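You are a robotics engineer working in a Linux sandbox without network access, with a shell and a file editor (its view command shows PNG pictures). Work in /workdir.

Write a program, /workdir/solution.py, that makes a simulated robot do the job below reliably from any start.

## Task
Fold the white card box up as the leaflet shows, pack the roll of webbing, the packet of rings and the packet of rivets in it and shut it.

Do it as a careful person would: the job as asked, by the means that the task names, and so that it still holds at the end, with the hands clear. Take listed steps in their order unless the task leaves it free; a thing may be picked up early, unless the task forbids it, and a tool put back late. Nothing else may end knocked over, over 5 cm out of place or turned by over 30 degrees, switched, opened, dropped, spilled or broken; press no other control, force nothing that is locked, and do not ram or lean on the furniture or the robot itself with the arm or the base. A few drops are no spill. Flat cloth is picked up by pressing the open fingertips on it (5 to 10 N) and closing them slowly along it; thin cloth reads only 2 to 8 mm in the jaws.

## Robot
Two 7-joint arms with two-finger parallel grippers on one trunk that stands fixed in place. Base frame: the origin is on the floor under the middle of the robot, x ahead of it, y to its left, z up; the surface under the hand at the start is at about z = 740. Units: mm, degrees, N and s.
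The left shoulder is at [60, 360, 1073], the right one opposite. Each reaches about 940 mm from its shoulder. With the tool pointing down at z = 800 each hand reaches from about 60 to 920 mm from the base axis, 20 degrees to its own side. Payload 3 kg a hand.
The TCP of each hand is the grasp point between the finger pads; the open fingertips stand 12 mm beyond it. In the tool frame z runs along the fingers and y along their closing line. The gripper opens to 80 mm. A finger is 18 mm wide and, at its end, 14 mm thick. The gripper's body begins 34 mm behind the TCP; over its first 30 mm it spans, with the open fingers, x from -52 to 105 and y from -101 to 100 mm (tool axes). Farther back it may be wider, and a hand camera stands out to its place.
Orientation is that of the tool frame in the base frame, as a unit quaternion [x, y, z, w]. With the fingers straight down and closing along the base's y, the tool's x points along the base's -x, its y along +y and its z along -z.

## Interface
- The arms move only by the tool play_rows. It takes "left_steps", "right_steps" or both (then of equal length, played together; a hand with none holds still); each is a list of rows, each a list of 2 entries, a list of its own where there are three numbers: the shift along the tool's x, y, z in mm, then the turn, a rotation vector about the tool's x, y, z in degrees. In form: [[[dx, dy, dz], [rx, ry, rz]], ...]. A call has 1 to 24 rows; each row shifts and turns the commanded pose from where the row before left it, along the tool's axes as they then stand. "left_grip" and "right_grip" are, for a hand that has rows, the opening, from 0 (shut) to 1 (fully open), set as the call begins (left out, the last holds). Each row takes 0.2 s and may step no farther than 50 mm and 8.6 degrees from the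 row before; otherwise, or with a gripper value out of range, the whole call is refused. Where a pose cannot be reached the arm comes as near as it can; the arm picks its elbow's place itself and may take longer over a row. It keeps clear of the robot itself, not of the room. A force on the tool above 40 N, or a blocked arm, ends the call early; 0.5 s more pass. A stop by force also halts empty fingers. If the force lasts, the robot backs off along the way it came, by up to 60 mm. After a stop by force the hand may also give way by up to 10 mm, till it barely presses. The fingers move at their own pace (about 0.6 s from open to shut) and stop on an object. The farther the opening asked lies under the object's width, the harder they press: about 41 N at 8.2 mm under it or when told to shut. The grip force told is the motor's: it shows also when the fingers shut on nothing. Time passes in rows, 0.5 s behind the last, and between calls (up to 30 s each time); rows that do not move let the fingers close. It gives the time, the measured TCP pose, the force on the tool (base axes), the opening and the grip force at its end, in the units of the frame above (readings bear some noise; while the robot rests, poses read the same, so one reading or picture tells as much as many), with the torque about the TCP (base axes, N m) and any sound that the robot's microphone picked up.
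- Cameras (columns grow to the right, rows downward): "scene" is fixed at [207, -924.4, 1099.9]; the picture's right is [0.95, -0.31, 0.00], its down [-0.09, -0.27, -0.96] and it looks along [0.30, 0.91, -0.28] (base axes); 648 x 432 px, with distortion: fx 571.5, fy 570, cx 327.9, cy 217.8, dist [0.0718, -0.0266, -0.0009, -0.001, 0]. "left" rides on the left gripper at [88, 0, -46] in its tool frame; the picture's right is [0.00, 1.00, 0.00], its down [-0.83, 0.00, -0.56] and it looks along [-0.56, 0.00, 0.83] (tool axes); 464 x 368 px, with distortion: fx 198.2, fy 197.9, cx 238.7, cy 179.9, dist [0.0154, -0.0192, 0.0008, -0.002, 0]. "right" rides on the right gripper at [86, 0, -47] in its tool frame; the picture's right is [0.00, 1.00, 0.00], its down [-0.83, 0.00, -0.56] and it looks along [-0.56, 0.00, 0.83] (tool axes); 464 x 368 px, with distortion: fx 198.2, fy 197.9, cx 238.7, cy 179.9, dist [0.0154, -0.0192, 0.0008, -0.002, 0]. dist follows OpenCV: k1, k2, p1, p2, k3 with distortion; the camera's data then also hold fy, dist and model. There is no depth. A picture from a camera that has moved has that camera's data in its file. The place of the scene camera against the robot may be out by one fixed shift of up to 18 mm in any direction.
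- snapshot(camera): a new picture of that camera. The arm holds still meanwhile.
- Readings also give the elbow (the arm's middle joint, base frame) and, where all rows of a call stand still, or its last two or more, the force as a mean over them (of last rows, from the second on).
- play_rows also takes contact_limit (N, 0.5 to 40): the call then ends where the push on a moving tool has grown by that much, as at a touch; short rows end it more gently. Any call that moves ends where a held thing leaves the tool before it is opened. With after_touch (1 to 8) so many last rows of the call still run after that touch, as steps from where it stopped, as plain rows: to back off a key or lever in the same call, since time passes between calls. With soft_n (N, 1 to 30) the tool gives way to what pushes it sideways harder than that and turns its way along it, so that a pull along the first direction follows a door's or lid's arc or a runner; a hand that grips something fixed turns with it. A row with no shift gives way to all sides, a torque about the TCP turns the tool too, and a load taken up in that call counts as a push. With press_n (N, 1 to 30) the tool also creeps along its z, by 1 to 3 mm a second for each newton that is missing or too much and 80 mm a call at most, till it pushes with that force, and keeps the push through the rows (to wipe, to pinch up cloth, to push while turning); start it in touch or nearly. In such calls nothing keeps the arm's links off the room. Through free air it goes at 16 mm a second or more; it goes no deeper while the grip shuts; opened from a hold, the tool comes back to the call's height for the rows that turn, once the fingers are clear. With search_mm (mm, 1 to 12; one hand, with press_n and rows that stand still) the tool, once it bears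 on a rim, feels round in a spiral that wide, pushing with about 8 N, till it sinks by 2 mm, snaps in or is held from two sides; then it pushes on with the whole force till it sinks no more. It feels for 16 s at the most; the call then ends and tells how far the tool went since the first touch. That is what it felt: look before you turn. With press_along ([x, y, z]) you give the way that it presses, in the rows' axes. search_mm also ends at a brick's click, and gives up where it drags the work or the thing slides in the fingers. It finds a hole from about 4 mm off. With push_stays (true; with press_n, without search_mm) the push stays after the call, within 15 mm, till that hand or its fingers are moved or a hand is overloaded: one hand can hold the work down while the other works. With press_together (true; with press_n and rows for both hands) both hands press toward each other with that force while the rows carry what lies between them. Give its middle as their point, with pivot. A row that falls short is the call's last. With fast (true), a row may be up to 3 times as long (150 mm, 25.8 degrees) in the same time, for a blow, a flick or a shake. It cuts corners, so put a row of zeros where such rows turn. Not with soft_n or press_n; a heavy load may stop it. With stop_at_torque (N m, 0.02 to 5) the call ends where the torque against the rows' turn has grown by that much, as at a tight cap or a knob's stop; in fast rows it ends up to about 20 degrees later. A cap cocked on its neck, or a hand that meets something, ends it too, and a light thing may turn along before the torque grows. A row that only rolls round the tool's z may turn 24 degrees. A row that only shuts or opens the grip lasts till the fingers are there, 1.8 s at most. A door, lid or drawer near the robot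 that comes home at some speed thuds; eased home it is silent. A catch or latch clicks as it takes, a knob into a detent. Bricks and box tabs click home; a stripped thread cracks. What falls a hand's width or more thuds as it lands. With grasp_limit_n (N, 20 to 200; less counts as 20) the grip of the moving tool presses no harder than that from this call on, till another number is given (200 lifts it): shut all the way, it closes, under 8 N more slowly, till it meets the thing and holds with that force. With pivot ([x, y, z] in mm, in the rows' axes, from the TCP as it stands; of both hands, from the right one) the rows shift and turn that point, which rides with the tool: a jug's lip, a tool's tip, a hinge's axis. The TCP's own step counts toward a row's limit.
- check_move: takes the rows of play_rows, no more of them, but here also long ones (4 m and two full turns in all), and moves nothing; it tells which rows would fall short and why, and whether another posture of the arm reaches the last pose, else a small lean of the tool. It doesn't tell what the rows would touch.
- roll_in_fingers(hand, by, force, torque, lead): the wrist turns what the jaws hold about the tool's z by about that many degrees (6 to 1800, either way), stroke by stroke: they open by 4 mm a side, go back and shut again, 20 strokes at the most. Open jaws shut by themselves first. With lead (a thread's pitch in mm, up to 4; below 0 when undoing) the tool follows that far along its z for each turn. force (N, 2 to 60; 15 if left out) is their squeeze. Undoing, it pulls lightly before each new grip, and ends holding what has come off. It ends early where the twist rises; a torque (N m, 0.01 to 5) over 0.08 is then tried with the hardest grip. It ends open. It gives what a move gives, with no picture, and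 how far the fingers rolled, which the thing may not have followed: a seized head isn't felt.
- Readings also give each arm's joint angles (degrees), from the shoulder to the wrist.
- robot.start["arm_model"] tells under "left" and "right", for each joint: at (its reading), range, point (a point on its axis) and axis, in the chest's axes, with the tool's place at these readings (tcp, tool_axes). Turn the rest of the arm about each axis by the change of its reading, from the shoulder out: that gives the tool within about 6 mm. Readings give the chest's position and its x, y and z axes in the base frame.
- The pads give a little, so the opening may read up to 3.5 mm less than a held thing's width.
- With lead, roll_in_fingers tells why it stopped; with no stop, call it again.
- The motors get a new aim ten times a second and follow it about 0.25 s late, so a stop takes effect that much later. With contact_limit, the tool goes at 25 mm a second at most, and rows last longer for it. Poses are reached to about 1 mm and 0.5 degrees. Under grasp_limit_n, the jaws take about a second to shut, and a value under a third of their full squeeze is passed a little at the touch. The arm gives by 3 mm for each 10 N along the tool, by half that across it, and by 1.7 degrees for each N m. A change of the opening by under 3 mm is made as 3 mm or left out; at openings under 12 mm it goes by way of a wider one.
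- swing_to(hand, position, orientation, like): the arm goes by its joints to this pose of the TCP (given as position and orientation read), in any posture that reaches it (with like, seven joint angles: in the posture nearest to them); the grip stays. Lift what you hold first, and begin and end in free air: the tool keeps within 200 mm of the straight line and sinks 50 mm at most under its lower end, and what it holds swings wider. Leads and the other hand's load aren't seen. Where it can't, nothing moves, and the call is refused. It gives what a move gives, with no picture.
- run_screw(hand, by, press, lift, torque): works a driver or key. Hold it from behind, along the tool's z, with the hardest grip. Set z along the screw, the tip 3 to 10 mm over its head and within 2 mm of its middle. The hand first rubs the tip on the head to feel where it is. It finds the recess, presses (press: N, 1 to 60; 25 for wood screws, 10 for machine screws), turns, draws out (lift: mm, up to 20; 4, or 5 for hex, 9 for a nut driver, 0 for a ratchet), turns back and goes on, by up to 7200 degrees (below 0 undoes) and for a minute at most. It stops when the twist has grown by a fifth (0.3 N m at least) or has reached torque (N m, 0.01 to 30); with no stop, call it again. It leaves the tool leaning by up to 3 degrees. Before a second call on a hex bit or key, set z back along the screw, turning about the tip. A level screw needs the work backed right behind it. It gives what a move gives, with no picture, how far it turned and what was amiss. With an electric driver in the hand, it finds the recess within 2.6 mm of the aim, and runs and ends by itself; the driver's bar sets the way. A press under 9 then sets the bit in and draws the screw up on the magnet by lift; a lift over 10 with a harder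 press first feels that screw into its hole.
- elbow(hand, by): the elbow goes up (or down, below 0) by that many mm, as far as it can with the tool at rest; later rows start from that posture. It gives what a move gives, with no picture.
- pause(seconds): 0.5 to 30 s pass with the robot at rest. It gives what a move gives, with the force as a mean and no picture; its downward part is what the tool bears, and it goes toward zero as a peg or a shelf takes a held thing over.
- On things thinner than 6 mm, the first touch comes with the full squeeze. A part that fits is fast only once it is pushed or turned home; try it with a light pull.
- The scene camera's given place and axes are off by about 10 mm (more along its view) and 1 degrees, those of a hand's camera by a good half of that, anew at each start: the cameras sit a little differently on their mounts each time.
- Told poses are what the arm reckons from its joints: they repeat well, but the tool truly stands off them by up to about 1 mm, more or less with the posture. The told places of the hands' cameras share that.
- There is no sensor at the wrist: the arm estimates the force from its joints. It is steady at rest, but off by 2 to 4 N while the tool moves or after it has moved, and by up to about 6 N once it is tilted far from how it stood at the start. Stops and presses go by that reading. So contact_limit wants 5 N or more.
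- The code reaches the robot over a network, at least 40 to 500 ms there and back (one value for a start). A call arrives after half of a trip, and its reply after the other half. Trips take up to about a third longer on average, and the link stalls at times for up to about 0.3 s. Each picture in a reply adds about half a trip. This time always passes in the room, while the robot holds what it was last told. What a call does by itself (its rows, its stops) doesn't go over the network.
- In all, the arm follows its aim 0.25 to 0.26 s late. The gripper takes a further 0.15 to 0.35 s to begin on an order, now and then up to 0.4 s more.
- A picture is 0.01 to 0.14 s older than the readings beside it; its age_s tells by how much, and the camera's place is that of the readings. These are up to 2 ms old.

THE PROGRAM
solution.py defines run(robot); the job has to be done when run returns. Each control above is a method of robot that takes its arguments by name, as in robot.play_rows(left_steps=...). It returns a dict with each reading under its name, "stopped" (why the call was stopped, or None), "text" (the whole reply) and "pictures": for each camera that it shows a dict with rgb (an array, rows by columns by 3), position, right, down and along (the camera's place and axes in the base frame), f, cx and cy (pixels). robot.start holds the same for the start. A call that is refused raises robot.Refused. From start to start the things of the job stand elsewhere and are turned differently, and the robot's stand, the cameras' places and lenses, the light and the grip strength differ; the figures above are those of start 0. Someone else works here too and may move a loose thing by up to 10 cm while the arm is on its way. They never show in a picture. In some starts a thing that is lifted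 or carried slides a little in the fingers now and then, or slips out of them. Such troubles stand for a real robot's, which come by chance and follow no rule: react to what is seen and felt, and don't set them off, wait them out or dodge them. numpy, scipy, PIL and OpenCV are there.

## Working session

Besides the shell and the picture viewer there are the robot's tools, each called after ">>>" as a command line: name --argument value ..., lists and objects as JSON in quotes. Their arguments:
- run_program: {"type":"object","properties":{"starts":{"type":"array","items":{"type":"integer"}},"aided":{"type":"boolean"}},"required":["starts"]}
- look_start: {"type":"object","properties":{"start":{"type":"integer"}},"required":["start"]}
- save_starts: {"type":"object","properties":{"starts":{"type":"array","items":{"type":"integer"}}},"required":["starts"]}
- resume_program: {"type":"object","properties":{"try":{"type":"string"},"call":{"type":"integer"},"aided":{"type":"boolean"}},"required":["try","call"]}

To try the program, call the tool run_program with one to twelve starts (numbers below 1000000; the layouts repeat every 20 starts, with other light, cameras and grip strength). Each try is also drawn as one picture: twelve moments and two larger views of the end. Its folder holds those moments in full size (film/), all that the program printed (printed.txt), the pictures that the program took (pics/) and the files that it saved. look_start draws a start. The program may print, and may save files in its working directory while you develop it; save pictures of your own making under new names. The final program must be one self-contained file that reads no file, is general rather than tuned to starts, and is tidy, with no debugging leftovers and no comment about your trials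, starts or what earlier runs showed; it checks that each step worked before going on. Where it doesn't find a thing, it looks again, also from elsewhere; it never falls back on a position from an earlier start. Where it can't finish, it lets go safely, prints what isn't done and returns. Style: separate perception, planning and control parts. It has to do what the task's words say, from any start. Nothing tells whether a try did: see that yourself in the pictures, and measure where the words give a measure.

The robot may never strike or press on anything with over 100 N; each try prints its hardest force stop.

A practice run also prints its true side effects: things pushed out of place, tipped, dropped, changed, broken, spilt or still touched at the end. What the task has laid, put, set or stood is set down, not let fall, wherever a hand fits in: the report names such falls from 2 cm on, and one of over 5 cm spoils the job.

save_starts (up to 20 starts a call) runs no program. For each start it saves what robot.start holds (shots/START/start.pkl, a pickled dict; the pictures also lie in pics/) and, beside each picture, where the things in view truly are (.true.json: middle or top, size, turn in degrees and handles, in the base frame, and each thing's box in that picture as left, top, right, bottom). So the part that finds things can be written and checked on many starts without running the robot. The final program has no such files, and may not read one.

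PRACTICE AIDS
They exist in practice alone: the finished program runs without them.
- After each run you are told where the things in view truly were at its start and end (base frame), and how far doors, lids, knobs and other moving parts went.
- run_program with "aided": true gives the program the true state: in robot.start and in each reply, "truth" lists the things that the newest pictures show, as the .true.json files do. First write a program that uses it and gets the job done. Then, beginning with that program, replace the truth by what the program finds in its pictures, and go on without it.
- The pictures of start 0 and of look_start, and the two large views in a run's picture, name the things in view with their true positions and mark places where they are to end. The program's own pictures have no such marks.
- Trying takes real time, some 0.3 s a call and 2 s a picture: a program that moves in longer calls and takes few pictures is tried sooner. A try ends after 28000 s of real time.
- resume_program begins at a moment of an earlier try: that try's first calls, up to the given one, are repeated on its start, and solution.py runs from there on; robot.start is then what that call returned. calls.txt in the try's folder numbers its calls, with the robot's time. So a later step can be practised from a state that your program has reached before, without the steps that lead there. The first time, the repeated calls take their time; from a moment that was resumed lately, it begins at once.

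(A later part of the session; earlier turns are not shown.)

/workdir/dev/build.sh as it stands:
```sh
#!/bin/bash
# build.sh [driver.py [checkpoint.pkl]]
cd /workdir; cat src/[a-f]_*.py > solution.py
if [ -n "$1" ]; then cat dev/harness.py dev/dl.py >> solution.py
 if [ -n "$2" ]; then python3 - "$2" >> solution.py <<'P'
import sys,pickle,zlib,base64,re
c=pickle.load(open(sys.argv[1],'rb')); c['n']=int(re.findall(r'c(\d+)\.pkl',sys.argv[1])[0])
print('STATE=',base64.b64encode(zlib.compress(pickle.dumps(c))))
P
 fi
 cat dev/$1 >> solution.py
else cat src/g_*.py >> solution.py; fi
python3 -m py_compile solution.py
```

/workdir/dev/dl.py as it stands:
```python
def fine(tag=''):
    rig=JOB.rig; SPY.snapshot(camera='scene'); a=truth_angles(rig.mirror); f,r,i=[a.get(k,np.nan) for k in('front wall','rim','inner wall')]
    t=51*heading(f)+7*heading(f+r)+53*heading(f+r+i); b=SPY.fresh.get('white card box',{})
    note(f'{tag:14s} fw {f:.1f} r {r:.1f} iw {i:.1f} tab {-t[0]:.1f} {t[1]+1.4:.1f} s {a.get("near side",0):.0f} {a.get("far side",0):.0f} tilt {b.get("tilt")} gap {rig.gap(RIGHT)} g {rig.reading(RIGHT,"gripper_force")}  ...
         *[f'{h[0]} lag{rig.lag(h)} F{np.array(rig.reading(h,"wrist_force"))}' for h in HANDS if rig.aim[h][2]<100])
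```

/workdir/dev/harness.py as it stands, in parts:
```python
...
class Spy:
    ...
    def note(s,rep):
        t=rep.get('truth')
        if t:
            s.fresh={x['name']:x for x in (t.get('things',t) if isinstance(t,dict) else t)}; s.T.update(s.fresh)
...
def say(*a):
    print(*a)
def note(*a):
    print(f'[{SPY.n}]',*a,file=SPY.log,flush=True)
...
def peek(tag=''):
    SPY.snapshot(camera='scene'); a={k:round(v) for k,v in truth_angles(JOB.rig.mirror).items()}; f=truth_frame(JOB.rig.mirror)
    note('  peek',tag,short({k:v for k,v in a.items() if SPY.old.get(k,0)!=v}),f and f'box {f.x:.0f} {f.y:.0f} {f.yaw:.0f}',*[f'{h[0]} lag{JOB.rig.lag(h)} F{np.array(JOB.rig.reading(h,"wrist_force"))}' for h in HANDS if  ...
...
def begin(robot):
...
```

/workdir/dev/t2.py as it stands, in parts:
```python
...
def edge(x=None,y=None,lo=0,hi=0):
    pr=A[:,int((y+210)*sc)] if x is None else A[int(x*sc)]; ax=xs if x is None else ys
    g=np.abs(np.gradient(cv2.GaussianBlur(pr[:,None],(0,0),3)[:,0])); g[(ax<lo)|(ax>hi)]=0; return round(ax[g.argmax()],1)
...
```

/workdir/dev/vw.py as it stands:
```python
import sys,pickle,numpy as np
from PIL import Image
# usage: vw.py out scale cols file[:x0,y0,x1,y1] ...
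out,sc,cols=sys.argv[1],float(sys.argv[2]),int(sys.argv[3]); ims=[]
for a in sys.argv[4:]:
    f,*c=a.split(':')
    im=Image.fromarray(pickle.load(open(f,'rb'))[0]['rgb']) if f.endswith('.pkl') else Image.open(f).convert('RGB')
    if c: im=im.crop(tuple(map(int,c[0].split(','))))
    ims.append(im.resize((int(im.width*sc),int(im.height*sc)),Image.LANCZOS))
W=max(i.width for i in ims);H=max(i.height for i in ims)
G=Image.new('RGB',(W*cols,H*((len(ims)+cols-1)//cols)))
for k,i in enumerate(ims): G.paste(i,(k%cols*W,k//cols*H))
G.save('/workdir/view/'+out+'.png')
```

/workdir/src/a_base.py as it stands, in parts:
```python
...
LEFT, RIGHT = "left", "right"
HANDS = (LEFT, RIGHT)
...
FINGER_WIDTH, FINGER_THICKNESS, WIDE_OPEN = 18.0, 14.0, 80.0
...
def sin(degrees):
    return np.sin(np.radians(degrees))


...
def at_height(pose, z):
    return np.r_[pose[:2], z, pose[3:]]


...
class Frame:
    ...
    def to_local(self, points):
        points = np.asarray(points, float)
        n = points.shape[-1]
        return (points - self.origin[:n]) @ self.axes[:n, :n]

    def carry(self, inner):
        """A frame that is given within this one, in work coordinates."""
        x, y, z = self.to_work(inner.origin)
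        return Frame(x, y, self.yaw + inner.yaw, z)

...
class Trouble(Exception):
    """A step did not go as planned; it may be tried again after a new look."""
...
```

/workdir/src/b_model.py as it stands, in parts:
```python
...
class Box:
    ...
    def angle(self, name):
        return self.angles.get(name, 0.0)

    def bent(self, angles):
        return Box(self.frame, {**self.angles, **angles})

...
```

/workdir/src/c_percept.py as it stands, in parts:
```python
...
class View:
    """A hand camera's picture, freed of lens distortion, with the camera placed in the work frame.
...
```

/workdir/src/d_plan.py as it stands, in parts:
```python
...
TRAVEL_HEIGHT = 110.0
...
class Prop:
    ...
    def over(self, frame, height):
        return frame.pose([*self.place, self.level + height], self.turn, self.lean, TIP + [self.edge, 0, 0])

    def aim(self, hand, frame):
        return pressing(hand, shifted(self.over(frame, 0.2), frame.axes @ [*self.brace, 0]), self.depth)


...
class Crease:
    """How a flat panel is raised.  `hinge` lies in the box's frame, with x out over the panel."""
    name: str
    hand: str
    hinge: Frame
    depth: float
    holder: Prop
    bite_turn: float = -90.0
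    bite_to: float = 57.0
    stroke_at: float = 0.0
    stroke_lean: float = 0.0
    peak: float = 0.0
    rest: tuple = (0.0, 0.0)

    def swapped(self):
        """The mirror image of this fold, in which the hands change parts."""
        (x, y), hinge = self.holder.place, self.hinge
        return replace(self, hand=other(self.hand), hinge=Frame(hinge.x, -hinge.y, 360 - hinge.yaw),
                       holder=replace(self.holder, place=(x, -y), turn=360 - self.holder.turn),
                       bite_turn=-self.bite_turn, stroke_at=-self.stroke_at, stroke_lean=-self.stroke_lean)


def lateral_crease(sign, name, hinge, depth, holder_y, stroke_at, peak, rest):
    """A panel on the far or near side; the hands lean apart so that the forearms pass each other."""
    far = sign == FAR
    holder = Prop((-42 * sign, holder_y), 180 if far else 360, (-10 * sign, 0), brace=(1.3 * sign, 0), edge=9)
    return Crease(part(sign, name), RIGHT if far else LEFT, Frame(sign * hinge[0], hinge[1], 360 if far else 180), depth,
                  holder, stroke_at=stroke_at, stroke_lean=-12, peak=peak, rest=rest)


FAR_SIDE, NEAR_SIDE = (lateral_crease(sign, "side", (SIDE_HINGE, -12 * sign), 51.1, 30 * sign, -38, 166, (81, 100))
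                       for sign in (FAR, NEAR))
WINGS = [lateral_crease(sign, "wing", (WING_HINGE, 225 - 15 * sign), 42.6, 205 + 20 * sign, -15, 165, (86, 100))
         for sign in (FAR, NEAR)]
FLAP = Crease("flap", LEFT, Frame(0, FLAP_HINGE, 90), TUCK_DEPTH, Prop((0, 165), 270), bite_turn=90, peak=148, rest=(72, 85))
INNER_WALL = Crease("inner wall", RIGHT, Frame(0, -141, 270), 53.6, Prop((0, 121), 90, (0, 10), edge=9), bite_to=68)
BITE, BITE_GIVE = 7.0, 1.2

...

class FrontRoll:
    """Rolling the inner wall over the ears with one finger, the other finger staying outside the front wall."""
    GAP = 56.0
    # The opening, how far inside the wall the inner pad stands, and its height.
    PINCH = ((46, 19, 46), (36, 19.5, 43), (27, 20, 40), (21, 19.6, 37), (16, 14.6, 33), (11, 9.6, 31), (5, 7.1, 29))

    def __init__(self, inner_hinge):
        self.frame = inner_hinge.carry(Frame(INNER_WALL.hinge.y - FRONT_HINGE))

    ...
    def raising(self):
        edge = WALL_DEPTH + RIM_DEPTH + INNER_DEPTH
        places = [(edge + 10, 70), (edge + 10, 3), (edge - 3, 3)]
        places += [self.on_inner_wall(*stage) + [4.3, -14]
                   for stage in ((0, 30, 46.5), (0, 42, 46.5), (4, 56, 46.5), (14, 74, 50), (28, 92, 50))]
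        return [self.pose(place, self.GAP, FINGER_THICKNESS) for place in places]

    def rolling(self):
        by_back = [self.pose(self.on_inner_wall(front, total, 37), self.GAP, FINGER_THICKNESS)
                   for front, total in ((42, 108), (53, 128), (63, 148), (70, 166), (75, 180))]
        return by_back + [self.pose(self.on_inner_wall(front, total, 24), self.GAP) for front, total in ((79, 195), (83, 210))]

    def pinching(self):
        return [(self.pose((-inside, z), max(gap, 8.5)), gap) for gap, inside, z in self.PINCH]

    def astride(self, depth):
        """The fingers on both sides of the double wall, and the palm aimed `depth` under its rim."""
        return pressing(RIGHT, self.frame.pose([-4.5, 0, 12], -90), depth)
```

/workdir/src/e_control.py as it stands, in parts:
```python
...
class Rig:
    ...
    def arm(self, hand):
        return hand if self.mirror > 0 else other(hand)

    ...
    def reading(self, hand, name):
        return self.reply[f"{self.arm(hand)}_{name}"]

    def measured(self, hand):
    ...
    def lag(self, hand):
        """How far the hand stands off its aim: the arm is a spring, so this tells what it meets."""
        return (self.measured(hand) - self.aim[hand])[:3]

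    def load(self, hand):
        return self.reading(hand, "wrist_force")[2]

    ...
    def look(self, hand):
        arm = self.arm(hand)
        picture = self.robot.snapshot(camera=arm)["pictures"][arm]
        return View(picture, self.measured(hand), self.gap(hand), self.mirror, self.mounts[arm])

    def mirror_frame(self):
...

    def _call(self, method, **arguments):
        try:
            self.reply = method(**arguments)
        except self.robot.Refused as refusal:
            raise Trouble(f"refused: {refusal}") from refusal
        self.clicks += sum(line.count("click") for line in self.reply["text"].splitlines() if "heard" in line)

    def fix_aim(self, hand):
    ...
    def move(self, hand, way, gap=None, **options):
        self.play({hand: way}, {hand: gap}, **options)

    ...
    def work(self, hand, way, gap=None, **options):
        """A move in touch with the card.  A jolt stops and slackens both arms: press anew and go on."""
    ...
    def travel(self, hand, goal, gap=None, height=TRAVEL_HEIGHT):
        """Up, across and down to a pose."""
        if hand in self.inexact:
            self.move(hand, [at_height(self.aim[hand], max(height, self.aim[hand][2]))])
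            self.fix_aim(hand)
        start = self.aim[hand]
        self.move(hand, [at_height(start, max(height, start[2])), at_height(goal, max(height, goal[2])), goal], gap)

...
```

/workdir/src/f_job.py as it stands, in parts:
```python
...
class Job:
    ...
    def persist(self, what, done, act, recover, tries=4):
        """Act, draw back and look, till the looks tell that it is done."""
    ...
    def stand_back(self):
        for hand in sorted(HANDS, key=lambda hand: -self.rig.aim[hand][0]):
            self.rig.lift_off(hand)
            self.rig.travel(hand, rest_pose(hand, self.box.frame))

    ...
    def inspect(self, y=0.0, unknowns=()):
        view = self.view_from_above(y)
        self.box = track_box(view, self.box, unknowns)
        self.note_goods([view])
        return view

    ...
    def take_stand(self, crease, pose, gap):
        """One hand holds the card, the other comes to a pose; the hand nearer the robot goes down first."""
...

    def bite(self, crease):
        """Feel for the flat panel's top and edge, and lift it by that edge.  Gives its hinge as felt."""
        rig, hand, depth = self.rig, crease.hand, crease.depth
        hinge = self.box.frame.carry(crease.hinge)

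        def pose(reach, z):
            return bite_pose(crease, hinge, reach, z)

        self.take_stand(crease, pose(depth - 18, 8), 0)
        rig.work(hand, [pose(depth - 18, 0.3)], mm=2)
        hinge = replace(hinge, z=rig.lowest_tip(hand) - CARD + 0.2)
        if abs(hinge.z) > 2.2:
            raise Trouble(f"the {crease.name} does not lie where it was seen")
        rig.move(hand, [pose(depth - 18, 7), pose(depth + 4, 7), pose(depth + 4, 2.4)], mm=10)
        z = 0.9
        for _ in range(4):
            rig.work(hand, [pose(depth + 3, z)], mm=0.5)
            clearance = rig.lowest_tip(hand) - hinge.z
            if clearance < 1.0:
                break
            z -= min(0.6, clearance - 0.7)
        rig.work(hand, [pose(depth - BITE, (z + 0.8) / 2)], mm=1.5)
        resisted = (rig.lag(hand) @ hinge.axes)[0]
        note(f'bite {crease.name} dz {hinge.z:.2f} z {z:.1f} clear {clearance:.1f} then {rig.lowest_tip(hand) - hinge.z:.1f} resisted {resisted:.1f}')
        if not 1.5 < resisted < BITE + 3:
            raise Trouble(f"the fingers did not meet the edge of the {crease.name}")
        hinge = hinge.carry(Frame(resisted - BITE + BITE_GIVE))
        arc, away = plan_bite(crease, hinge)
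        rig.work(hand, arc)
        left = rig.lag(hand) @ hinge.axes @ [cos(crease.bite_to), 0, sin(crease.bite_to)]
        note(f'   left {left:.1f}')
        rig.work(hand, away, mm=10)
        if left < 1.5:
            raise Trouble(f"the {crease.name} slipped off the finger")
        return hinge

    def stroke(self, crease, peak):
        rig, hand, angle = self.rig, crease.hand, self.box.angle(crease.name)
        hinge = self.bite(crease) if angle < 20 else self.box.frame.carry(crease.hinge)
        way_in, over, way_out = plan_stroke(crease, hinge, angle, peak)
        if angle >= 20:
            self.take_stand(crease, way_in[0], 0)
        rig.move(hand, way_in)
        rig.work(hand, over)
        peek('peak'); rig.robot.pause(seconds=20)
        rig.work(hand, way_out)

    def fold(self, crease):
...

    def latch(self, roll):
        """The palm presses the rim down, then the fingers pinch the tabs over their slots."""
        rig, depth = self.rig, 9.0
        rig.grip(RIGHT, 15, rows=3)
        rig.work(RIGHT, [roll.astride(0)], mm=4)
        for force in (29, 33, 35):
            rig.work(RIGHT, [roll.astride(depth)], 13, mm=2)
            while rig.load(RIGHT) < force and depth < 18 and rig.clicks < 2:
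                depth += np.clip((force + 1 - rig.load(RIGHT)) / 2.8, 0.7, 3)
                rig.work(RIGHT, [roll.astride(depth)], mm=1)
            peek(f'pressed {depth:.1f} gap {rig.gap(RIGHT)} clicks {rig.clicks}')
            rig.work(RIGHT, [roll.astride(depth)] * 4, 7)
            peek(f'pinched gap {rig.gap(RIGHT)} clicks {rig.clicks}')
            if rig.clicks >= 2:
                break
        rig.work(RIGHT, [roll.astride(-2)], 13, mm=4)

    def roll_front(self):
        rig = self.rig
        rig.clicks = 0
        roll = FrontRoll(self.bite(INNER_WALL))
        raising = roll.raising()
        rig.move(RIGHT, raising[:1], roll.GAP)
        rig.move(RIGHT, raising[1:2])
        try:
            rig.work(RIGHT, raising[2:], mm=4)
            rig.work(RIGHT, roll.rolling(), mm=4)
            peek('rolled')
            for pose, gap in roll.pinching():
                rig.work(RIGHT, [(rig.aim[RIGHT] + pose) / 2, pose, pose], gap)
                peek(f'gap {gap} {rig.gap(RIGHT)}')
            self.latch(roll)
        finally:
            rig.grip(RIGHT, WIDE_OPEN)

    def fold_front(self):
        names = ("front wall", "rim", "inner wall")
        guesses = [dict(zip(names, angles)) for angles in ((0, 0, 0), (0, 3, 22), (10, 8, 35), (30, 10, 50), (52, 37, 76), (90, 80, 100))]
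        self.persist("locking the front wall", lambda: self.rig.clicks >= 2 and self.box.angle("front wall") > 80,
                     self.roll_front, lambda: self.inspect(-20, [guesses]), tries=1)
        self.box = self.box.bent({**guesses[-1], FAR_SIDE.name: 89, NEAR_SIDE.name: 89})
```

```bash
cd /workdir && python3 - <<'E'
import re
def sub(f,a,b,n=1):
    s=open(f).read(); assert s.count(a)>=1,(f,a); open(f,'w').write(s.replace(a,b) if n==0 else s.replace(a,b,n))
C='src/e_control.py'; J='src/f_job.py'; P='src/d_plan.py'
sub(C,'''        picture = self.robot.snapshot(camera=arm)["pictures"][arm]
        return View(picture, self.measured(hand), self.gap(hand), self.mirror, self.mounts[arm])
''','''        picture = self._ask(self.robot.snapshot, camera=arm)["pictures"][arm]
        return View(picture, self.measured(hand), self.gap(hand), self.mirror, self.mounts[arm])
''')
sub(C,'''    def _call(self, method, **arguments):
        try:
            self.reply = method(**arguments)
        except self.robot.Refused as refusal:
            raise Trouble(f"refused: {refusal}") from refusal
        self.clicks += sum(line.count("click") for line in self.reply["text"].splitlines() if "heard" in line)
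''','''    def _ask(self, method, **arguments):
        try:
            reply = method(**arguments)
        except self.robot.Refused as refusal:
            raise Trouble(f"refused: {refusal}") from refusal
        self.clicks += sum(line.count("click") for line in reply["text"].splitlines() if "heard" in line)
        return reply

    def _call(self, method, **arguments):
        self.reply = self._ask(method, **arguments)

    def wait(self, seconds):
        if seconds:
            self._call(self.robot.pause, seconds=seconds)
''')
s=open(J).read()
a=s.index('    def latch(self'); 
s=s[:a]+'''    def latch(self, roll):
        """The palm presses the rim down and the fingers pinch the tabs over their slots, till they click."""
        rig, depth = self.rig, 9.0
        rig.work(RIGHT, [rig.aim[RIGHT]] * 3, 15)
        rig.work(RIGHT, [roll.astride(0)], mm=4)
        rig.work(RIGHT, [roll.astride(depth)], mm=2)
        for turn, force in enumerate((28, 29, 31, 32, 33, 33)):
            while rig.load(RIGHT) < force and depth < 17 and rig.clicks < 2:
                depth += np.clip((force - rig.load(RIGHT)) / 2.8, 0.6, 2)
                rig.work(RIGHT, [roll.astride(depth)], mm=0.7)
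            if turn == 0:
                rig.work(RIGHT, [roll.astride(depth)] * 7, 8)
            else:
                rig.wait(3 * turn)
            fine(f'latch {depth:.1f}')
            if rig.clicks >= 2:
                break
        rig.work(RIGHT, [roll.astride(depth - 8)], mm=3)

    def roll_front(self):
        rig, frame = self.rig, self.box.frame
        raised = sum(map(self.box.angle, FRONT_CREASES))
        roll = FrontRoll(self.bite(INNER_WALL, raised) if raised < BITE_BELOW else frame.carry(INNER_WALL.hinge))
        way = roll.raising() + roll.rolling() if raised < 135 else roll.catching()
        if raised >= BITE_BELOW:
            self.take_stand(INNER_WALL, at_height(way[0], TRAVEL_HEIGHT + 10), roll.GAP)
        rig.clicks = 0
        rig.move(RIGHT, way[:1], roll.GAP)
        rig.move(RIGHT, way[1:2])
        try:
            rig.work(RIGHT, way[2:], mm=4)
            fine('rolled')
            if rig.lag(RIGHT)[2] < 0.8:
                raise Trouble("the inner wall is not under the finger")
            for pose, gap in roll.pinching():
                rig.work(RIGHT, [(rig.aim[RIGHT] + pose) / 2, pose, pose], gap)
            self.latch(roll)
        finally:
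            rig.work(RIGHT, [rig.aim[RIGHT]] * 5, WIDE_OPEN)

    def fold_front(self):
        guesses = [dict(zip(FRONT_CREASES, angles)) for angles in FRONT_STATES]
        self.persist("locking the front wall", lambda: self.box.angle("front wall") > 80 and self.box.angle("rim") > 60,
                     self.roll_front, lambda: self.inspect(-20, [guesses]))
        self.box = self.box.bent({**guesses[-1], FAR_SIDE.name: 89, NEAR_SIDE.name: 89})
'''
open(J,'w').write(s)
sub(J,'''    def bite(self, crease):
        """Feel for the flat panel's top and edge, and lift it by that edge.  Gives its hinge as felt."""
        rig, hand, depth = self.rig, crease.hand, crease.depth
''','''    def bite(self, crease, angle):
        """Feel for the flat panel's top and edge, and lift it by that edge.  Gives its hinge as felt."""
        rig, hand, depth = self.rig, crease.hand, crease.depth
        above = 8 + depth * sin(max(angle, 0))
''')
sub(J,"pose(depth - 18, 8), 0)","pose(depth - 18, above), 0)")
sub(J,"[pose(depth - 18, 7), pose(depth + 4, 7), pose","[pose(depth - 18, above), pose(depth + 4, above), pose")
sub(J,"        rig.work(hand, arc)\n","        rig.move(hand, arc)\n")
sub(J,"self.bite(crease) if angle < 20 else","self.bite(crease, angle) if angle < BITE_BELOW else")
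sub(J,"if angle >= 20:","if angle >= BITE_BELOW:")
sub(J,"        peek('peak'); rig.robot.pause(seconds=20)\n","        peek('peak')\n        rig.wait(crease.dwell)\n")
sub(P,"BITE, BITE_GIVE = 7.0, 1.2","BITE, BITE_GIVE, BITE_BELOW = 7.0, 1.2, 15.0")
sub(P,"    peak: float = 0.0\n","    peak: float = 0.0\n    dwell: float = 0.0\n")
sub(P,"stroke_at, peak, rest):","stroke_at, peak, dwell, rest):")
sub(P,"peak=peak, rest=rest)","peak=peak, dwell=dwell, rest=rest)")
sub(P,"-38, 166, (81, 100))","-38, 166, 20, (81, 100))")
sub(P,"-15, 165, (86, 100))","-15, 165, 0, (86, 100))")
sub(P,'''class FrontRoll:''','''FRONT_CREASES = ("front wall", "rim", "inner wall")
FRONT_STATES = ((0, 0, 0), (0, 3, 10), (0, 5, 23), (0, 50, 5), (8, 8, 35), (22, 9, 38), (38, 10, 45), (48, 12, 62), (52, 25, 72),
                (52, 40, 74), (90, 80, 100))


class FrontRoll:''')
sub(P,'''    def pinching(self):''','''    def catching(self):
        """For a wall that has sprung back half way: down on the inner wall, and in with both walls."""
        return [self.pose(place, self.GAP) for place in ((8, 100), (8, 68), (6, 52), (-10, 47), (-22, 45))]

    def pinching(self):''')
E
cat > dev/d2.py <<'E'
def run(robot):
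    j=begin(robot); rig=j.rig
    try:
        j.fold_front()
        for c in [FLAP]+WINGS: j.fold(c)
    except (GiveUp,Trouble) as e: say('END',type(e).__name__,e)
E
bash dev/build.sh d2.py runs/059_start4/c133.pkl
```

```text
(no output)
```

>>> resume_program --try "059_start4" --call 133 --aided true

```text
start 4: the program ran to its end; ended at 533 s after 70 calls; force stops 0; side effects: set box lid is still touched; picture: runs/063_start4/film.png
truly, at the start (base frame, mm): white card box middle [475.0, 110.0, 741.0], turned 157.0 degrees; roll of webbing middle [356.0, -367.0, 750.0], turned 50.0 degrees; white card box inside top [474.0, 108.0, 743.0], turned 157.0 degrees; packet of rings middle [470.0, -269.0, 750.0], turned 89.0 degrees; packet of rivets middle [663.0, 385.0, 750.0], turned 170.0 degrees; white card box front wall middle [518.0, 213.0, 741.0], turned to -0.0 degrees (shut 90.0, open 0.0); white card box wall top middle [530.0, 240.0, 741.0], turned to -0.0 degrees (shut 90.0, open 0.0); white card box right front ear middle [411.0, 259.0, 741.0], turned to -0.0 degrees (shut 90.0, open 0.0); white card box inner wall middle [541.0, 266.0, 741.0], turned to -0.0 degrees (shut 90.0, open 0.0); white card box right side middle [367.0, 155.0, 741.0], turned to 0.0 degrees (shut 90.0, open 0.0); white card box left front ear middle [626.0, 168.0, 741.0], turned to -0.0 degrees (shut 90.0, open 0.0); white card box left side middle [583.0, 64.0, 741.0], turned to 0.0 degrees (shut 90.0, open 0.0); white card box back wall middle [431.0, 6.0, 741.0], turned to -0.0 degrees (shut 90.0, open 0.0); white card box right back ear middle [324.0, 52.0, 741.0], turned to 0.0 degrees (shut 90.0, open 0.0); white card box left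 lid wing middle [487.0, -137.0, 741.0], turned to 0.0 degrees (shut 90.0, open 0.0); white card box left back ear middle [539.0, -39.0, 741.0], turned to 0.0 degrees (shut 90.0, open 0.0)
truly, at the end (base frame, mm): white card box middle [429.0, 104.0, 742.0], turned -169.0 degrees; roll of webbing middle [356.0, -367.0, 750.0], turned 50.0 degrees; packet of rings middle [476.0, -352.0, 750.0], turned 88.0 degrees; packet of rivets middle [663.0, 385.0, 750.0], turned 170.0 degrees; white card box back wall middle [449.0, -6.0, 741.0], turned to -0.1 degrees (shut 90.0, open 0.0); white card box lid middle [469.0, -111.0, 741.0], turned to 0.1 degrees (shut 90.0, open 0.0); white card box left back ear middle [507.0, 32.0, 768.0], turned to 86.1 degrees (shut 90.0, open 0.0); white card box right back ear middle [382.0, 7.0, 768.0], turned to 83.8 degrees (shut 90.0, open 0.0); white card box left lid wing middle [575.0, -95.0, 742.0], turned to 0.5 degrees (shut 90.0, open 0.0); white card box right lid wing middle [365.0, -135.0, 742.0], turned to 0.8 degrees (shut 90.0, open 0.0); white card box lid flap middle [488.0, -212.0, 741.0], turned to 0.0 degrees (shut 90.0, open 0.0); white card box left side middle [519.0, 121.0, 767.0], turned to 88.8 degrees (shut 90.0, open 0.0); white card box right side middle [338.0, 87.0, 767.0], turned to 88.8 degrees (shut 90.0, open 0.0); white card box wall top middle [413.0, 186.0, 793.0], turned to 80.8 degrees (shut 90.0, open 0.0); white card box front wall middle [412.0, 189.0, 767.0], turned to 89.5 degrees (shut 90.0, open 0.0); leaflet middle [838.0, 0.0, 873.0], turned -96.0 degrees
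truly, parts that move: white card box front wall turns from 90 (shut) to 0 (open) degrees: -0 at the start, -0.7 to 90.5 on the way, 89.5 at the end; white card box wall top turns from 90 (shut) to 0 (open) degrees: -0 at the start, -0 to 82 on the way, 80.8 at the end; white card box right front ear turns from 90 (shut) to 0 (open) degrees: -0 at the start, -0 to 90 on the way, 89.6 at the end; white card box inner wall turns from 90 (shut) to 0 (open) degrees: -0 at the start, -0 to 127.5 on the way, 98.3 at the end; white card box right side turns from 90 (shut) to 0 (open) degrees: 0 at the start, 0 to 88.8 on the way, 88.8 at the end; white card box left front ear turns from 90 (shut) to 0 (open) degrees: -0 at the start, -0 to 90 on the way, 89.6 at the end; white card box left side turns from 90 (shut) to 0 (open) degrees: 0 at the start, 0 to 88.8 on the way, 88.8 at the end; white card box back wall turns from 90 (shut) to 0 (open) degrees: -0 at the start, -0.1 to 2.1 on the way, -0.1 at the end
[154] STOP ['roll_front', 'work', '_ask'] stopped in row 3 (left hand): the held thing left the tool; the commanded pose is now the measured one
[185] STOP ['take_stand', 'travel', '_ask'] stopped in row 8 (right hand): the arm was blocked; the commanded pose is now the measured one
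folding the flap: stopped in row 8 (right hand): the arm was blocked; the commanded pose is now the measured one
[200] STOP ['take_stand', 'travel', '_ask'] right hand out of reach, approached as far as the arm can: row 3 (row 3: the arm would meet the other arm; short by 34.0 mm and 3.0 degrees)
folding the flap: right hand out of reach, approached as far as the arm can: row 3 (row 3: the arm would meet the other arm; short by 34.0 mm and 3.0 degrees)
[203] STOP ['stand_back', 'travel', '_ask'] right hand out of reach, approached as far as the arm can: row 2 (row 2: the arm would meet the other arm; short by 34.0 mm and 3.0 degrees)
END Stopped right hand out of reach, approached as far as the arm can: row 2 (row 2: the arm would meet the other arm; short by 34.0 mm and 3.0 degrees)
```

```bash
cd /workdir && cat $(ls -d runs/* | tail -1)/log.txt
```

```text
[135] approach 0.92 [-1.2  0.8  0. ] -0.0
[142] bite inner wall dz 0.16 z 0.9 clear 0.8 then 1.0 resisted 3.1
[143]    left 3.7
[150] rolled         fw 86.2 r 17.2 iw 103.0 tab 45.7 35.5 s 84 88 tilt 0 gap 56.0 g 0.0 clicks 0 l lag[2.1 0.4 7.3] F[ 0.1 -3.7 14.5] r lag[-0.4  1.3  2.3] F[-2.   0.3  8.5]
[165] latch 10.5     fw 89.9 r 71.9 iw 108.1 tab 6.7 1.6 s 88 88 tilt 0 gap 9.5 g 6.6 clicks 0 l lag[ 1.6 -1.3  7.1] F[-1.2  0.5 19.2] r lag[ 2.3 -1.6  8.3] F[ 0.   2.8 23.3]
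[168] latch 12.5     fw 89.6 r 81.8 iw 98.6 tab 6.6 0.4 s 89 89 tilt 0 gap 9.5 g 6.3 clicks 2 l lag[ 1.6 -1.2  7.1] F[ 0.2  1.4 17.1] r lag[ 2.6 -1.4  8.9] F[-0.7  2.  29. ]
[180] inspect t=484 box 428.6 -103.5 -10.5 err 0.6 -0.5 0.5 | est ns=83 nfe=83 nbe=85 fs=88 ffe=84 fbe=87 fw=89 r=80 iw=100 | true r=81 fs=89 ffe=90 iw=98 fw=90 fbe=86 nfe=90 ns=89 nbe=84
[182] approach 0.78 [0.8 0.5 0. ] -0.1
[195] inspect t=516 box 428.8 -104.9 -10.7 err 0.8 -0.9 0.3 | est ns=89 nfe=83 nbe=85 fs=89 ffe=84 fbe=87 fw=90 r=80 iw=100 fp=4 | true r=81 fw=90 iw=98 ffe=90 nfe=90 fbe=86 nbe=84
[197] approach 0.58 [1.3 0.9 0. ] -0.1
```

```bash
cd /workdir && grep -n "def flap" -A14 dev/*.py | head -60; ls runs/063_start4/film; tail -25 runs/063_start4/calls.txt | tr '\n' ';'
```

```text
dev/e9.py:9:def flap(g,top):
dev/e9.py-10-    g.snap(); B=g.box()
dev/e9.py-11-    hold(g,B,'F',(0,165),270,gap=70)
dev/e9.py-12-    dz=bite(g,B,'L',(0,300),(0,1),42,psi=180); g.see('bitten')
dev/e9.py-13-    fold(g,B,'L',(0,300),(0,1),42,top,dz); g.see('rest')
dev/e9.py-14-    release(g,'L',to=B.pose([-60,400,150],g.cmd['L'][3])); release(g,'F',to=B.pose([100,0,150],g.cmd['F'][3]))
dev/e9.py-15-def slide(g,to):
dev/e9.py-16-    g.snap(); B=g.box()
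dev/e9.py-17-    P=lambda b,z:b.pose([0,-83.5,z],180)
dev/e9.py-18-    travel(g,'F',P(B,25),40); g.move('F',[P(B,25)]*4,3,grasp_limit_n=25)
dev/e9.py-19-    g.move('F',[P(B,27),P(to,27),P(to,25)],mm=8,deg=2,tag='slid'); g.move('F',[P(to,25)]*3,40); g.move('F',[P(to,110)])
dev/e9.py-20-def run(robot):
dev/e9.py-21-    g=Rig(robot); g.snap(); B=g.box()
dev/e9.py-22-    g.go(L=[B.pose([-60,400,150],180)],F=[B.pose([100,0,150],270)])
dev/e9.py-23-    slide(g,Box(480,-215,-15)); g.see()
--
dev/e9a.py:9:def flap(g,top):
dev/e9a.py-10-    g.snap(); B=g.box()
dev/e9a.py-11-    hold(g,B,'F',(0,165),270,gap=70)
dev/e9a.py-12-    dz=bite(g,B,'L',(0,300),(0,1),42,psi=180); g.see('bitten')
dev/e9a.py-13-    fold(g,B,'L',(0,300),(0,1),42,top,dz); g.see('rest')
dev/e9a.py-14-    release(g,'L',to=B.pose([-60,400,150],g.cmd['L'][3])); release(g,'F',to=B.pose([100,0,150],g.cmd['F'][3]))
dev/e9a.py-15-def slide(g,to):
dev/e9a.py-16-    g.snap(); B=g.box()
dev/e9a.py-17-    P=lambda b,z:b.pose([0,-83.5,z],180)
dev/e9a.py-18-    travel(g,'F',P(B,25),40); g.move('F',[P(B,25)]*4,3,grasp_limit_n=25)
dev/e9a.py-19-    g.move('F',[P(B,27),P(to,27),P(to,25)],mm=8,deg=2,tag='slid'); g.move('F',[P(to,25)]*3,40); g.move('F',[P(to,110)])
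00_378s.png
01_398s.png
02_422s.png
03_422s.png
04_426s.png
05_450s.png
06_455s.png
07_461s.png
08_489s.png
09_489s.png
10_516s.png
11_533s.png
179 484.2 s play_rows;180 484.7 s snapshot;181 489.4 s play_rows;182 489.8 s snapshot;183 492.1 s play_rows;184 494.8 s play_rows;185 498.4 s play_rows;186 500.0 s play_rows;187 501.2 s play_rows;188 502.5 s swing_to;189 504.7 s play_rows;190 506.5 s play_rows;191 507.8 s play_rows;192 509.1 s swing_to;193 513.0 s play_rows;194 515.7 s play_rows;195 516.2 s snapshot;196 521.4 s play_rows;197 521.9 s snapshot;198 524.1 s play_rows;199 526.8 s play_rows;200 528.4 s play_rows;201 529.7 s play_rows;202 530.9 s swing_to;203 532.3 s play_rows;
```

View /workdir/runs/063_start4/film.png

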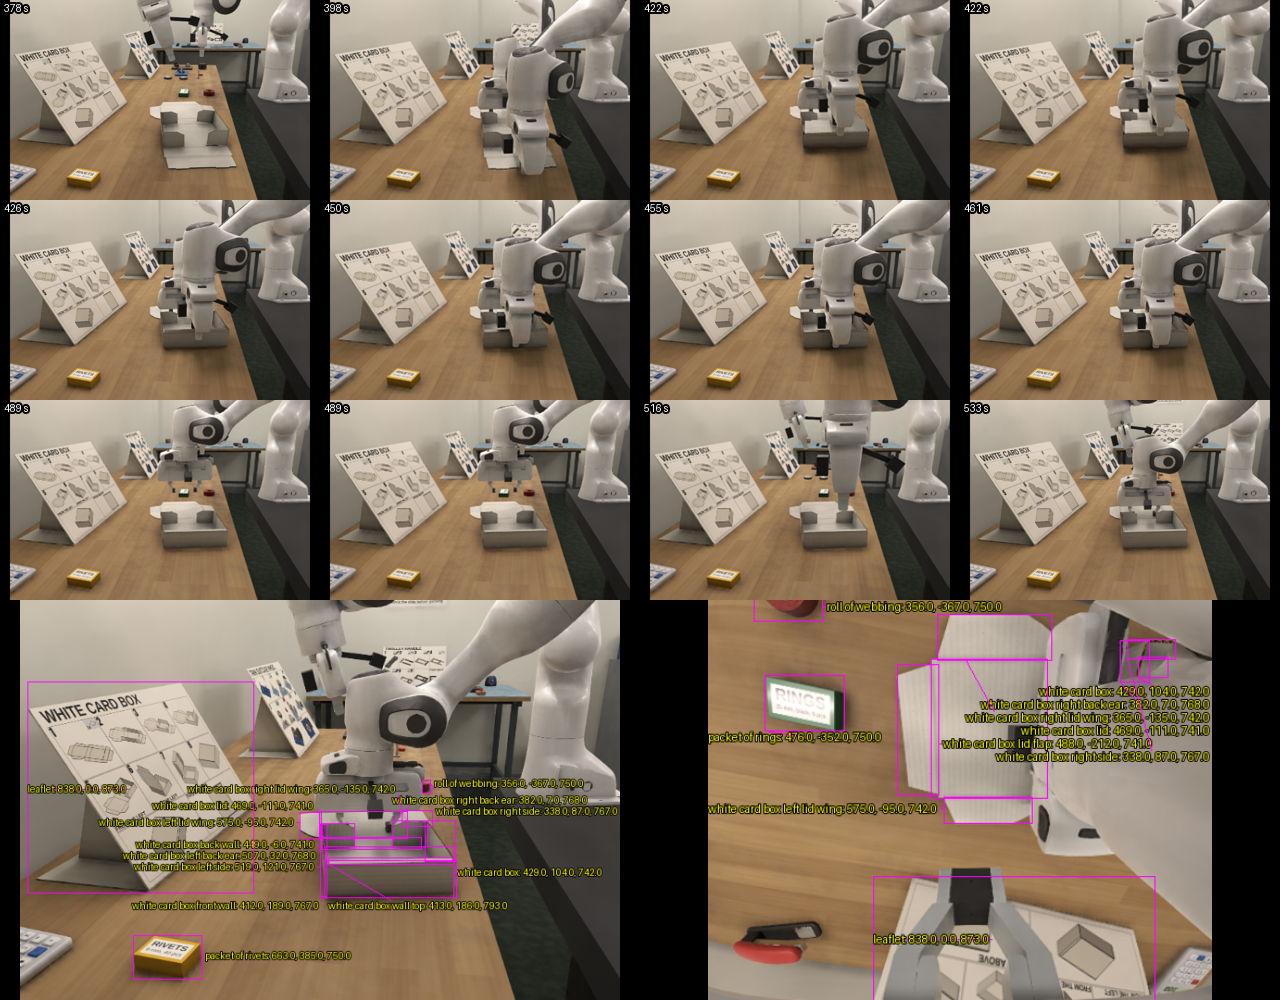

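```bash
cd /workdir && cat > dev/d3.py <<'E'
def run(robot):
    j=begin(robot); rig=j.rig
    r=SPY.snapshot(camera='scene'); SPY.snapshot(camera='left'); SPY.snapshot(camera='right')
    print(robot.start['text'][:1500]); print(rig.measured(LEFT),rig.measured(RIGHT))
    print(j.box.frame.to_local(rig.measured(LEFT)[:3]),j.box.frame.to_local(rig.measured(RIGHT)[:3]))
E
bash dev/build.sh d3.py runs/063_start4/c180.pkl
```

```text
(no output)
```

>>> resume_program --try "063_start4" --call 185

```text
start 4: the program ran to its end; ended at 501 s after 3 calls; force stops 0; side effects: set box lid is still touched; picture: runs/064_start4/film.png
truly, at the start (base frame, mm): white card box middle [475.0, 110.0, 741.0], turned 157.0 degrees; roll of webbing middle [356.0, -367.0, 750.0], turned 50.0 degrees; white card box inside top [474.0, 108.0, 743.0], turned 157.0 degrees; packet of rings middle [470.0, -269.0, 750.0], turned 89.0 degrees; packet of rivets middle [663.0, 385.0, 750.0], turned 170.0 degrees; white card box front wall middle [518.0, 213.0, 741.0], turned to -0.0 degrees (shut 90.0, open 0.0); white card box wall top middle [530.0, 240.0, 741.0], turned to -0.0 degrees (shut 90.0, open 0.0); white card box right front ear middle [411.0, 259.0, 741.0], turned to -0.0 degrees (shut 90.0, open 0.0); white card box inner wall middle [541.0, 266.0, 741.0], turned to -0.0 degrees (shut 90.0, open 0.0); white card box right side middle [367.0, 155.0, 741.0], turned to 0.0 degrees (shut 90.0, open 0.0); white card box left front ear middle [626.0, 168.0, 741.0], turned to -0.0 degrees (shut 90.0, open 0.0); white card box left side middle [583.0, 64.0, 741.0], turned to 0.0 degrees (shut 90.0, open 0.0); white card box back wall middle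 [431.0, 6.0, 741.0], turned to -0.0 degrees (shut 90.0, open 0.0); white card box right back ear middle [324.0, 52.0, 741.0], turned to 0.0 degrees (shut 90.0, open 0.0); white card box left lid wing middle [487.0, -137.0, 741.0], turned to 0.0 degrees (shut 90.0, open 0.0); white card box left back ear middle [539.0, -39.0, 741.0], turned to 0.0 degrees (shut 90.0, open 0.0)
truly, at the end (base frame, mm): white card box middle [427.0, 105.0, 741.0], turned -169.0 degrees; roll of webbing middle [356.0, -367.0, 750.0], turned 50.0 degrees; packet of rings middle [476.0, -352.0, 750.0], turned 88.0 degrees; packet of rivets middle [663.0, 385.0, 750.0], turned 170.0 degrees; white card box lid middle [468.0, -111.0, 741.0], turned to 0.0 degrees (shut 90.0, open 0.0); white card box back wall middle [448.0, -5.0, 741.0], turned to -0.0 degrees (shut 90.0, open 0.0); white card box lid flap middle [487.0, -211.0, 742.0], turned to 0.0 degrees (shut 90.0, open 0.0); white card box left back ear middle [506.0, 33.0, 768.0], turned to 86.2 degrees (shut 90.0, open 0.0); white card box right back ear middle [381.0, 8.0, 768.0], turned to 83.8 degrees (shut 90.0, open 0.0); white card box left lid wing middle [574.0, -94.0, 742.0], turned to 0.5 degrees (shut 90.0, open 0.0); white card box right lid wing middle [364.0, -134.0, 742.0], turned to 0.8 degrees (shut 90.0, open 0.0); white card box left side middle [518.0, 122.0, 767.0], turned to 88.8 degrees (shut 90.0, open 0.0); white card box right side middle [337.0, 88.0, 767.0], turned to 88.8 degrees (shut 90.0, open 0.0); white card box wall top middle [412.0, 187.0, 793.0], turned to 80.8 degrees (shut 90.0, open 0.0); white card box front wall middle [411.0, 190.0, 767.0], turned to 89.5 degrees (shut 90.0, open 0.0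); leaflet middle [838.0, 0.0, 873.0], turned -96.0 degrees
truly, parts that move: white card box front wall turns from 90 (shut) to 0 (open) degrees: -0 at the start, -0.7 to 90.5 on the way, 89.5 at the end; white card box wall top turns from 90 (shut) to 0 (open) degrees: -0 at the start, -0 to 82 on the way, 80.8 at the end; white card box right front ear turns from 90 (shut) to 0 (open) degrees: -0 at the start, -0 to 90 on the way, 89.6 at the end; white card box inner wall turns from 90 (shut) to 0 (open) degrees: -0 at the start, -0 to 127.5 on the way, 98.2 at the end; white card box right side turns from 90 (shut) to 0 (open) degrees: 0 at the start, 0 to 88.8 on the way, 88.8 at the end; white card box left front ear turns from 90 (shut) to 0 (open) degrees: -0 at the start, -0 to 90 on the way, 89.6 at the end; white card box left side turns from 90 (shut) to 0 (open) degrees: 0 at the start, 0 to 88.8 on the way, 88.8 at the end; white card box back wall turns from 90 (shut) to 0 (open) degrees: -0 at the start, -0.1 to 2.1 on the way, -0 at the end
time: 498.4
left_position: [459.2, -57.1, 755.6]
left_orientation: [0.638, 0.77, 0.001, -0.001]
left_wrist_force: [1.3, -0.3, 0.3]
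left_ft_torque: [0.03, 0.16, 0.11]
left_finger_gap: 70.0
left_gripper_force: 0.1
left_joint angles: [-83.1, -55.2, 129.8, 113.7, 63.6, 44.8, -71.9]
left_elbow: [88.1, 65.2, 1210.1]
right_position: [491.3, -229.1, 805.4]
right_orientation: [-0.089, 0.996, -0.028, -0.001]
right_wrist_force: [0.7, 0.3, -0.3]
right_ft_torque: [-0.19, 0.1, 0.22]
right_finger_gap: 0.0
right_gripper_force: 29.9
right_joint angles: [-13.5, 18.9, 26.5, 144.1, -31.5, 22.5, 31.2]
right_elbow: [235.9, -364.0, 1348.0]
right joints allow a turn about the tool's z of: [0.0, -260.0]
the right forearm leant on something, up to 50 N
chest position: [0.2, 0.1, 1073.1]
chest axes: [[1.0, 0.0001, 0.0], [-0.0001, 1.0, 0.0], [0.0, 0.0, 1.0]]
stops so far: 1
stopped in row 8 (right hand): the arm was blocked; the commanded pose is now the measured one
[491.3 229.1  65.4 169.8  -0.2  -3.2] [459.2  57.1  15.6 259.3   0.    0.2]
[  0.9 338.4  65.4] [  0.8 163.5  15.6]
```

```bash
cd /workdir && d=$(ls -d runs/* | tail -1); python3 dev/vw.py a 1.3 2 $(ls $d/pics/*.png | tail -3)
```

```text
(no output)
```

View /workdir/view/a.png

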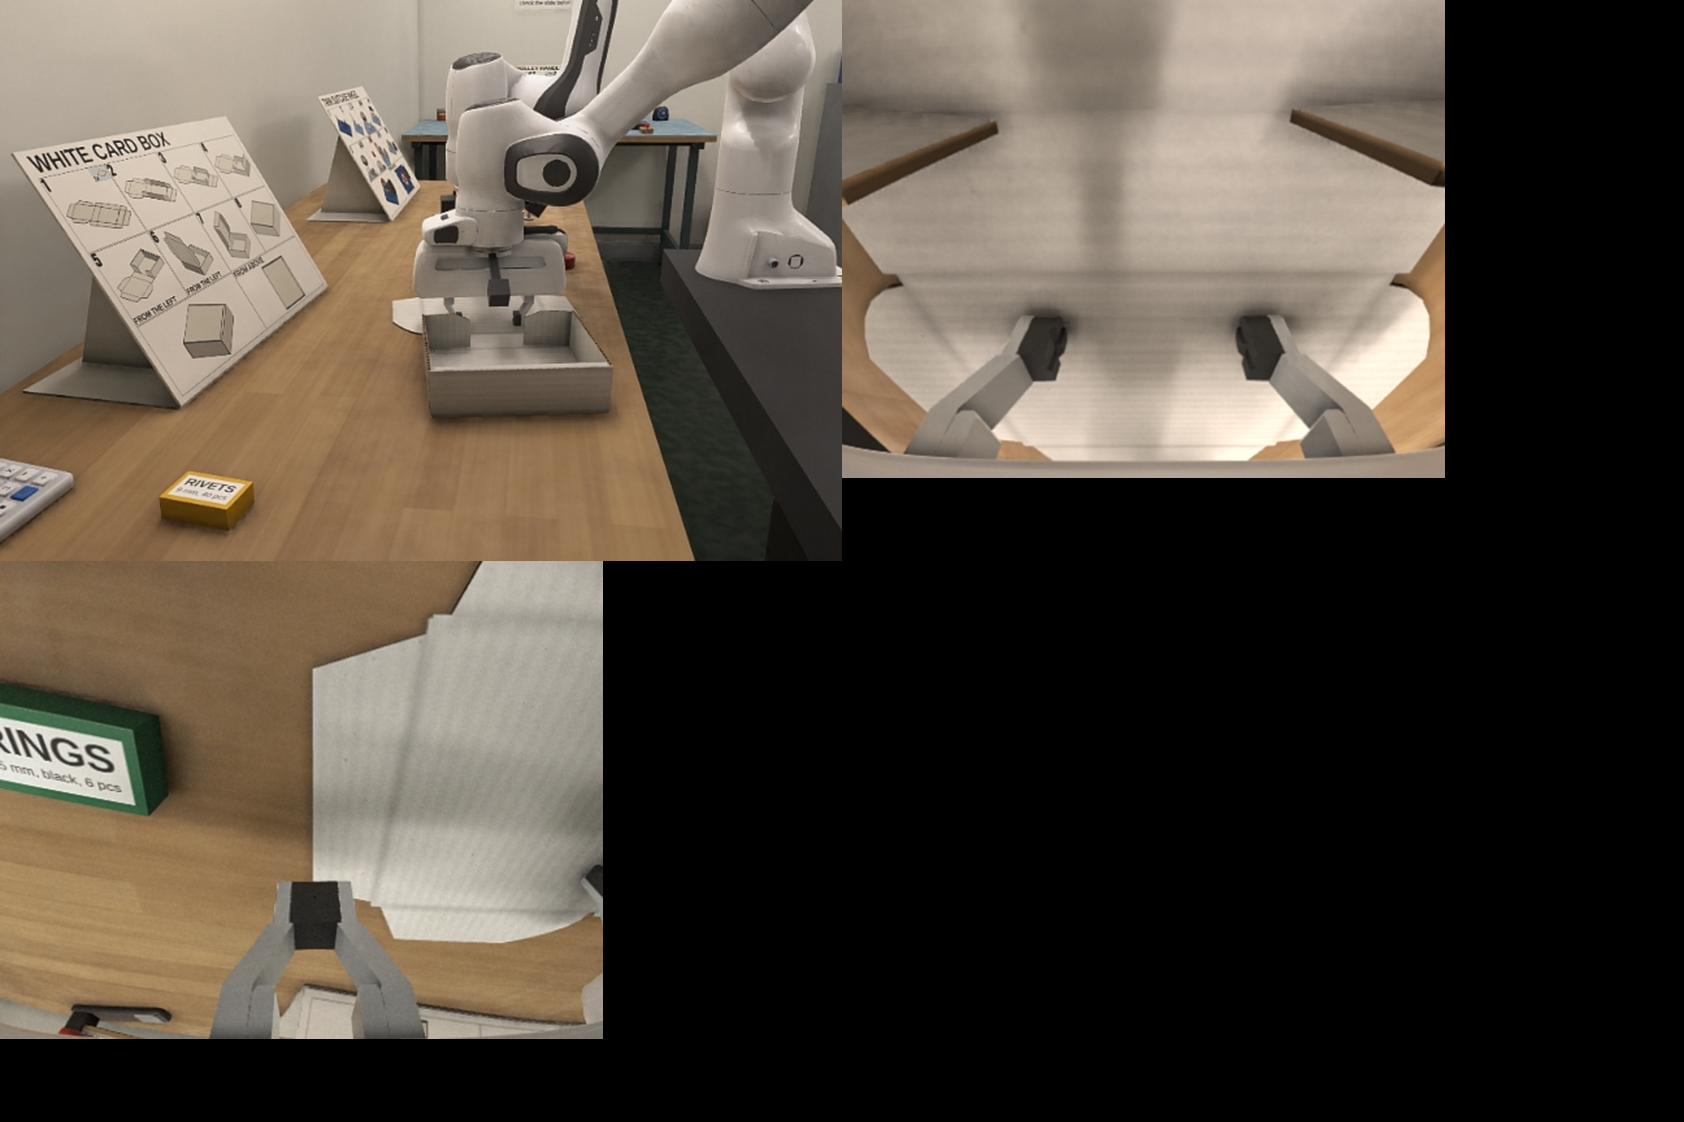

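```bash
cd /workdir && python3 -c "
import pickle
d=pickle.load(open('shots/0/start.pkl','rb'))
import json
print(json.dumps(d['arm_model']['left'],default=lambda a:a.tolist()))
print([k for k in d])
"
cat > dev/d3.py <<'E'
def run(robot):
    j=begin(robot); rig=j.rig; F=j.box.frame
    def el(t): note(t,*[f"{h[0]} {np.array(rig.reading(h,'elbow'))*[1,rig.mirror,1]} {np.round(rig.reading(h,'joint angles'))}" for h in HANDS])
    el('start')
    j.stand_back(); el('rest')
    rig.travel(RIGHT,FLAP.holder.over(F,30)); el('over')
    j.stand_back(); el('rest')
    for h in HANDS: rig._call(SPY.elbow,hand=rig.arm(h),by=300); note(rig.reply['text'][-200:].replace('\n','|'))
    el('up')
    for k in range(2):
        rig.travel(RIGHT,FLAP.holder.over(F,30)); el('over')
        j.stand_back(); el('rest')
    rig.travel(RIGHT,FLAP.holder.over(F,30)); el('over')
    rig._call(SPY.elbow,hand=rig.arm(RIGHT),by=300); el('up')
    rig.travel(RIGHT,FLAP.holder.over(F,10)); el('over')
    SPY.snapshot(camera='scene')
    j.stand_back(); el('rest')
    rig.travel(RIGHT,FLAP.holder.over(F,30)); el('over')
E
bash dev/build.sh d3.py runs/063_start4/c180.pkl
```

```text
{"at": [20.45, -0.99, 5.69, 129.74, 0.13, 51.27, 26.08], "range": [[-164.0, 164.0], [-99.0, 99.0], [-164.0, 164.0], [6.0, 174.0], [-164.0, 164.0], [-33.0, 179.0], [-209.0, 119.0]], "point": [[60.0, 360.0, 0.0], [60.0, 360.0, 0.0], [54.9, 361.9, 316.0], [128.9, 325.6, 317.4], [444.3, 171.2, 141.4], [444.3, 171.2, 141.4], [523.3, 132.6, 34.3]], "axis": [[0.0, 0.0, -1.0], [0.3493, 0.937, 0.0], [0.0163, -0.0061, -0.9999], [0.4404, 0.8978, 0.0017], [-0.7006, 0.3425, 0.6259], [0.4392, 0.8984, 0.0], [0.0003, -0.0001, 1.0]], "slides": [false, false, false, false, false, false, false], "tcp": [523.3, 132.6, -65.7], "tool_axes": [[-1.0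, -0.0005, 0.0003], [-0.0005, 1.0, 0.0001], [-0.0003, 0.0001, -1.0]]}
['stopped', 'text', 'time', 'left_position', 'left_orientation', 'left_wrist_force', 'left_ft_torque', 'left_finger_gap', 'left_gripper_force', 'left_joint angles', 'left_elbow', 'right_position', 'right_orientation', 'right_wrist_force', 'right_ft_torque', 'right_finger_gap', 'right_gripper_force', 'right_joint angles', 'right_elbow', 'chest position', 'chest axes', 'pictures', 'arm_model']
```

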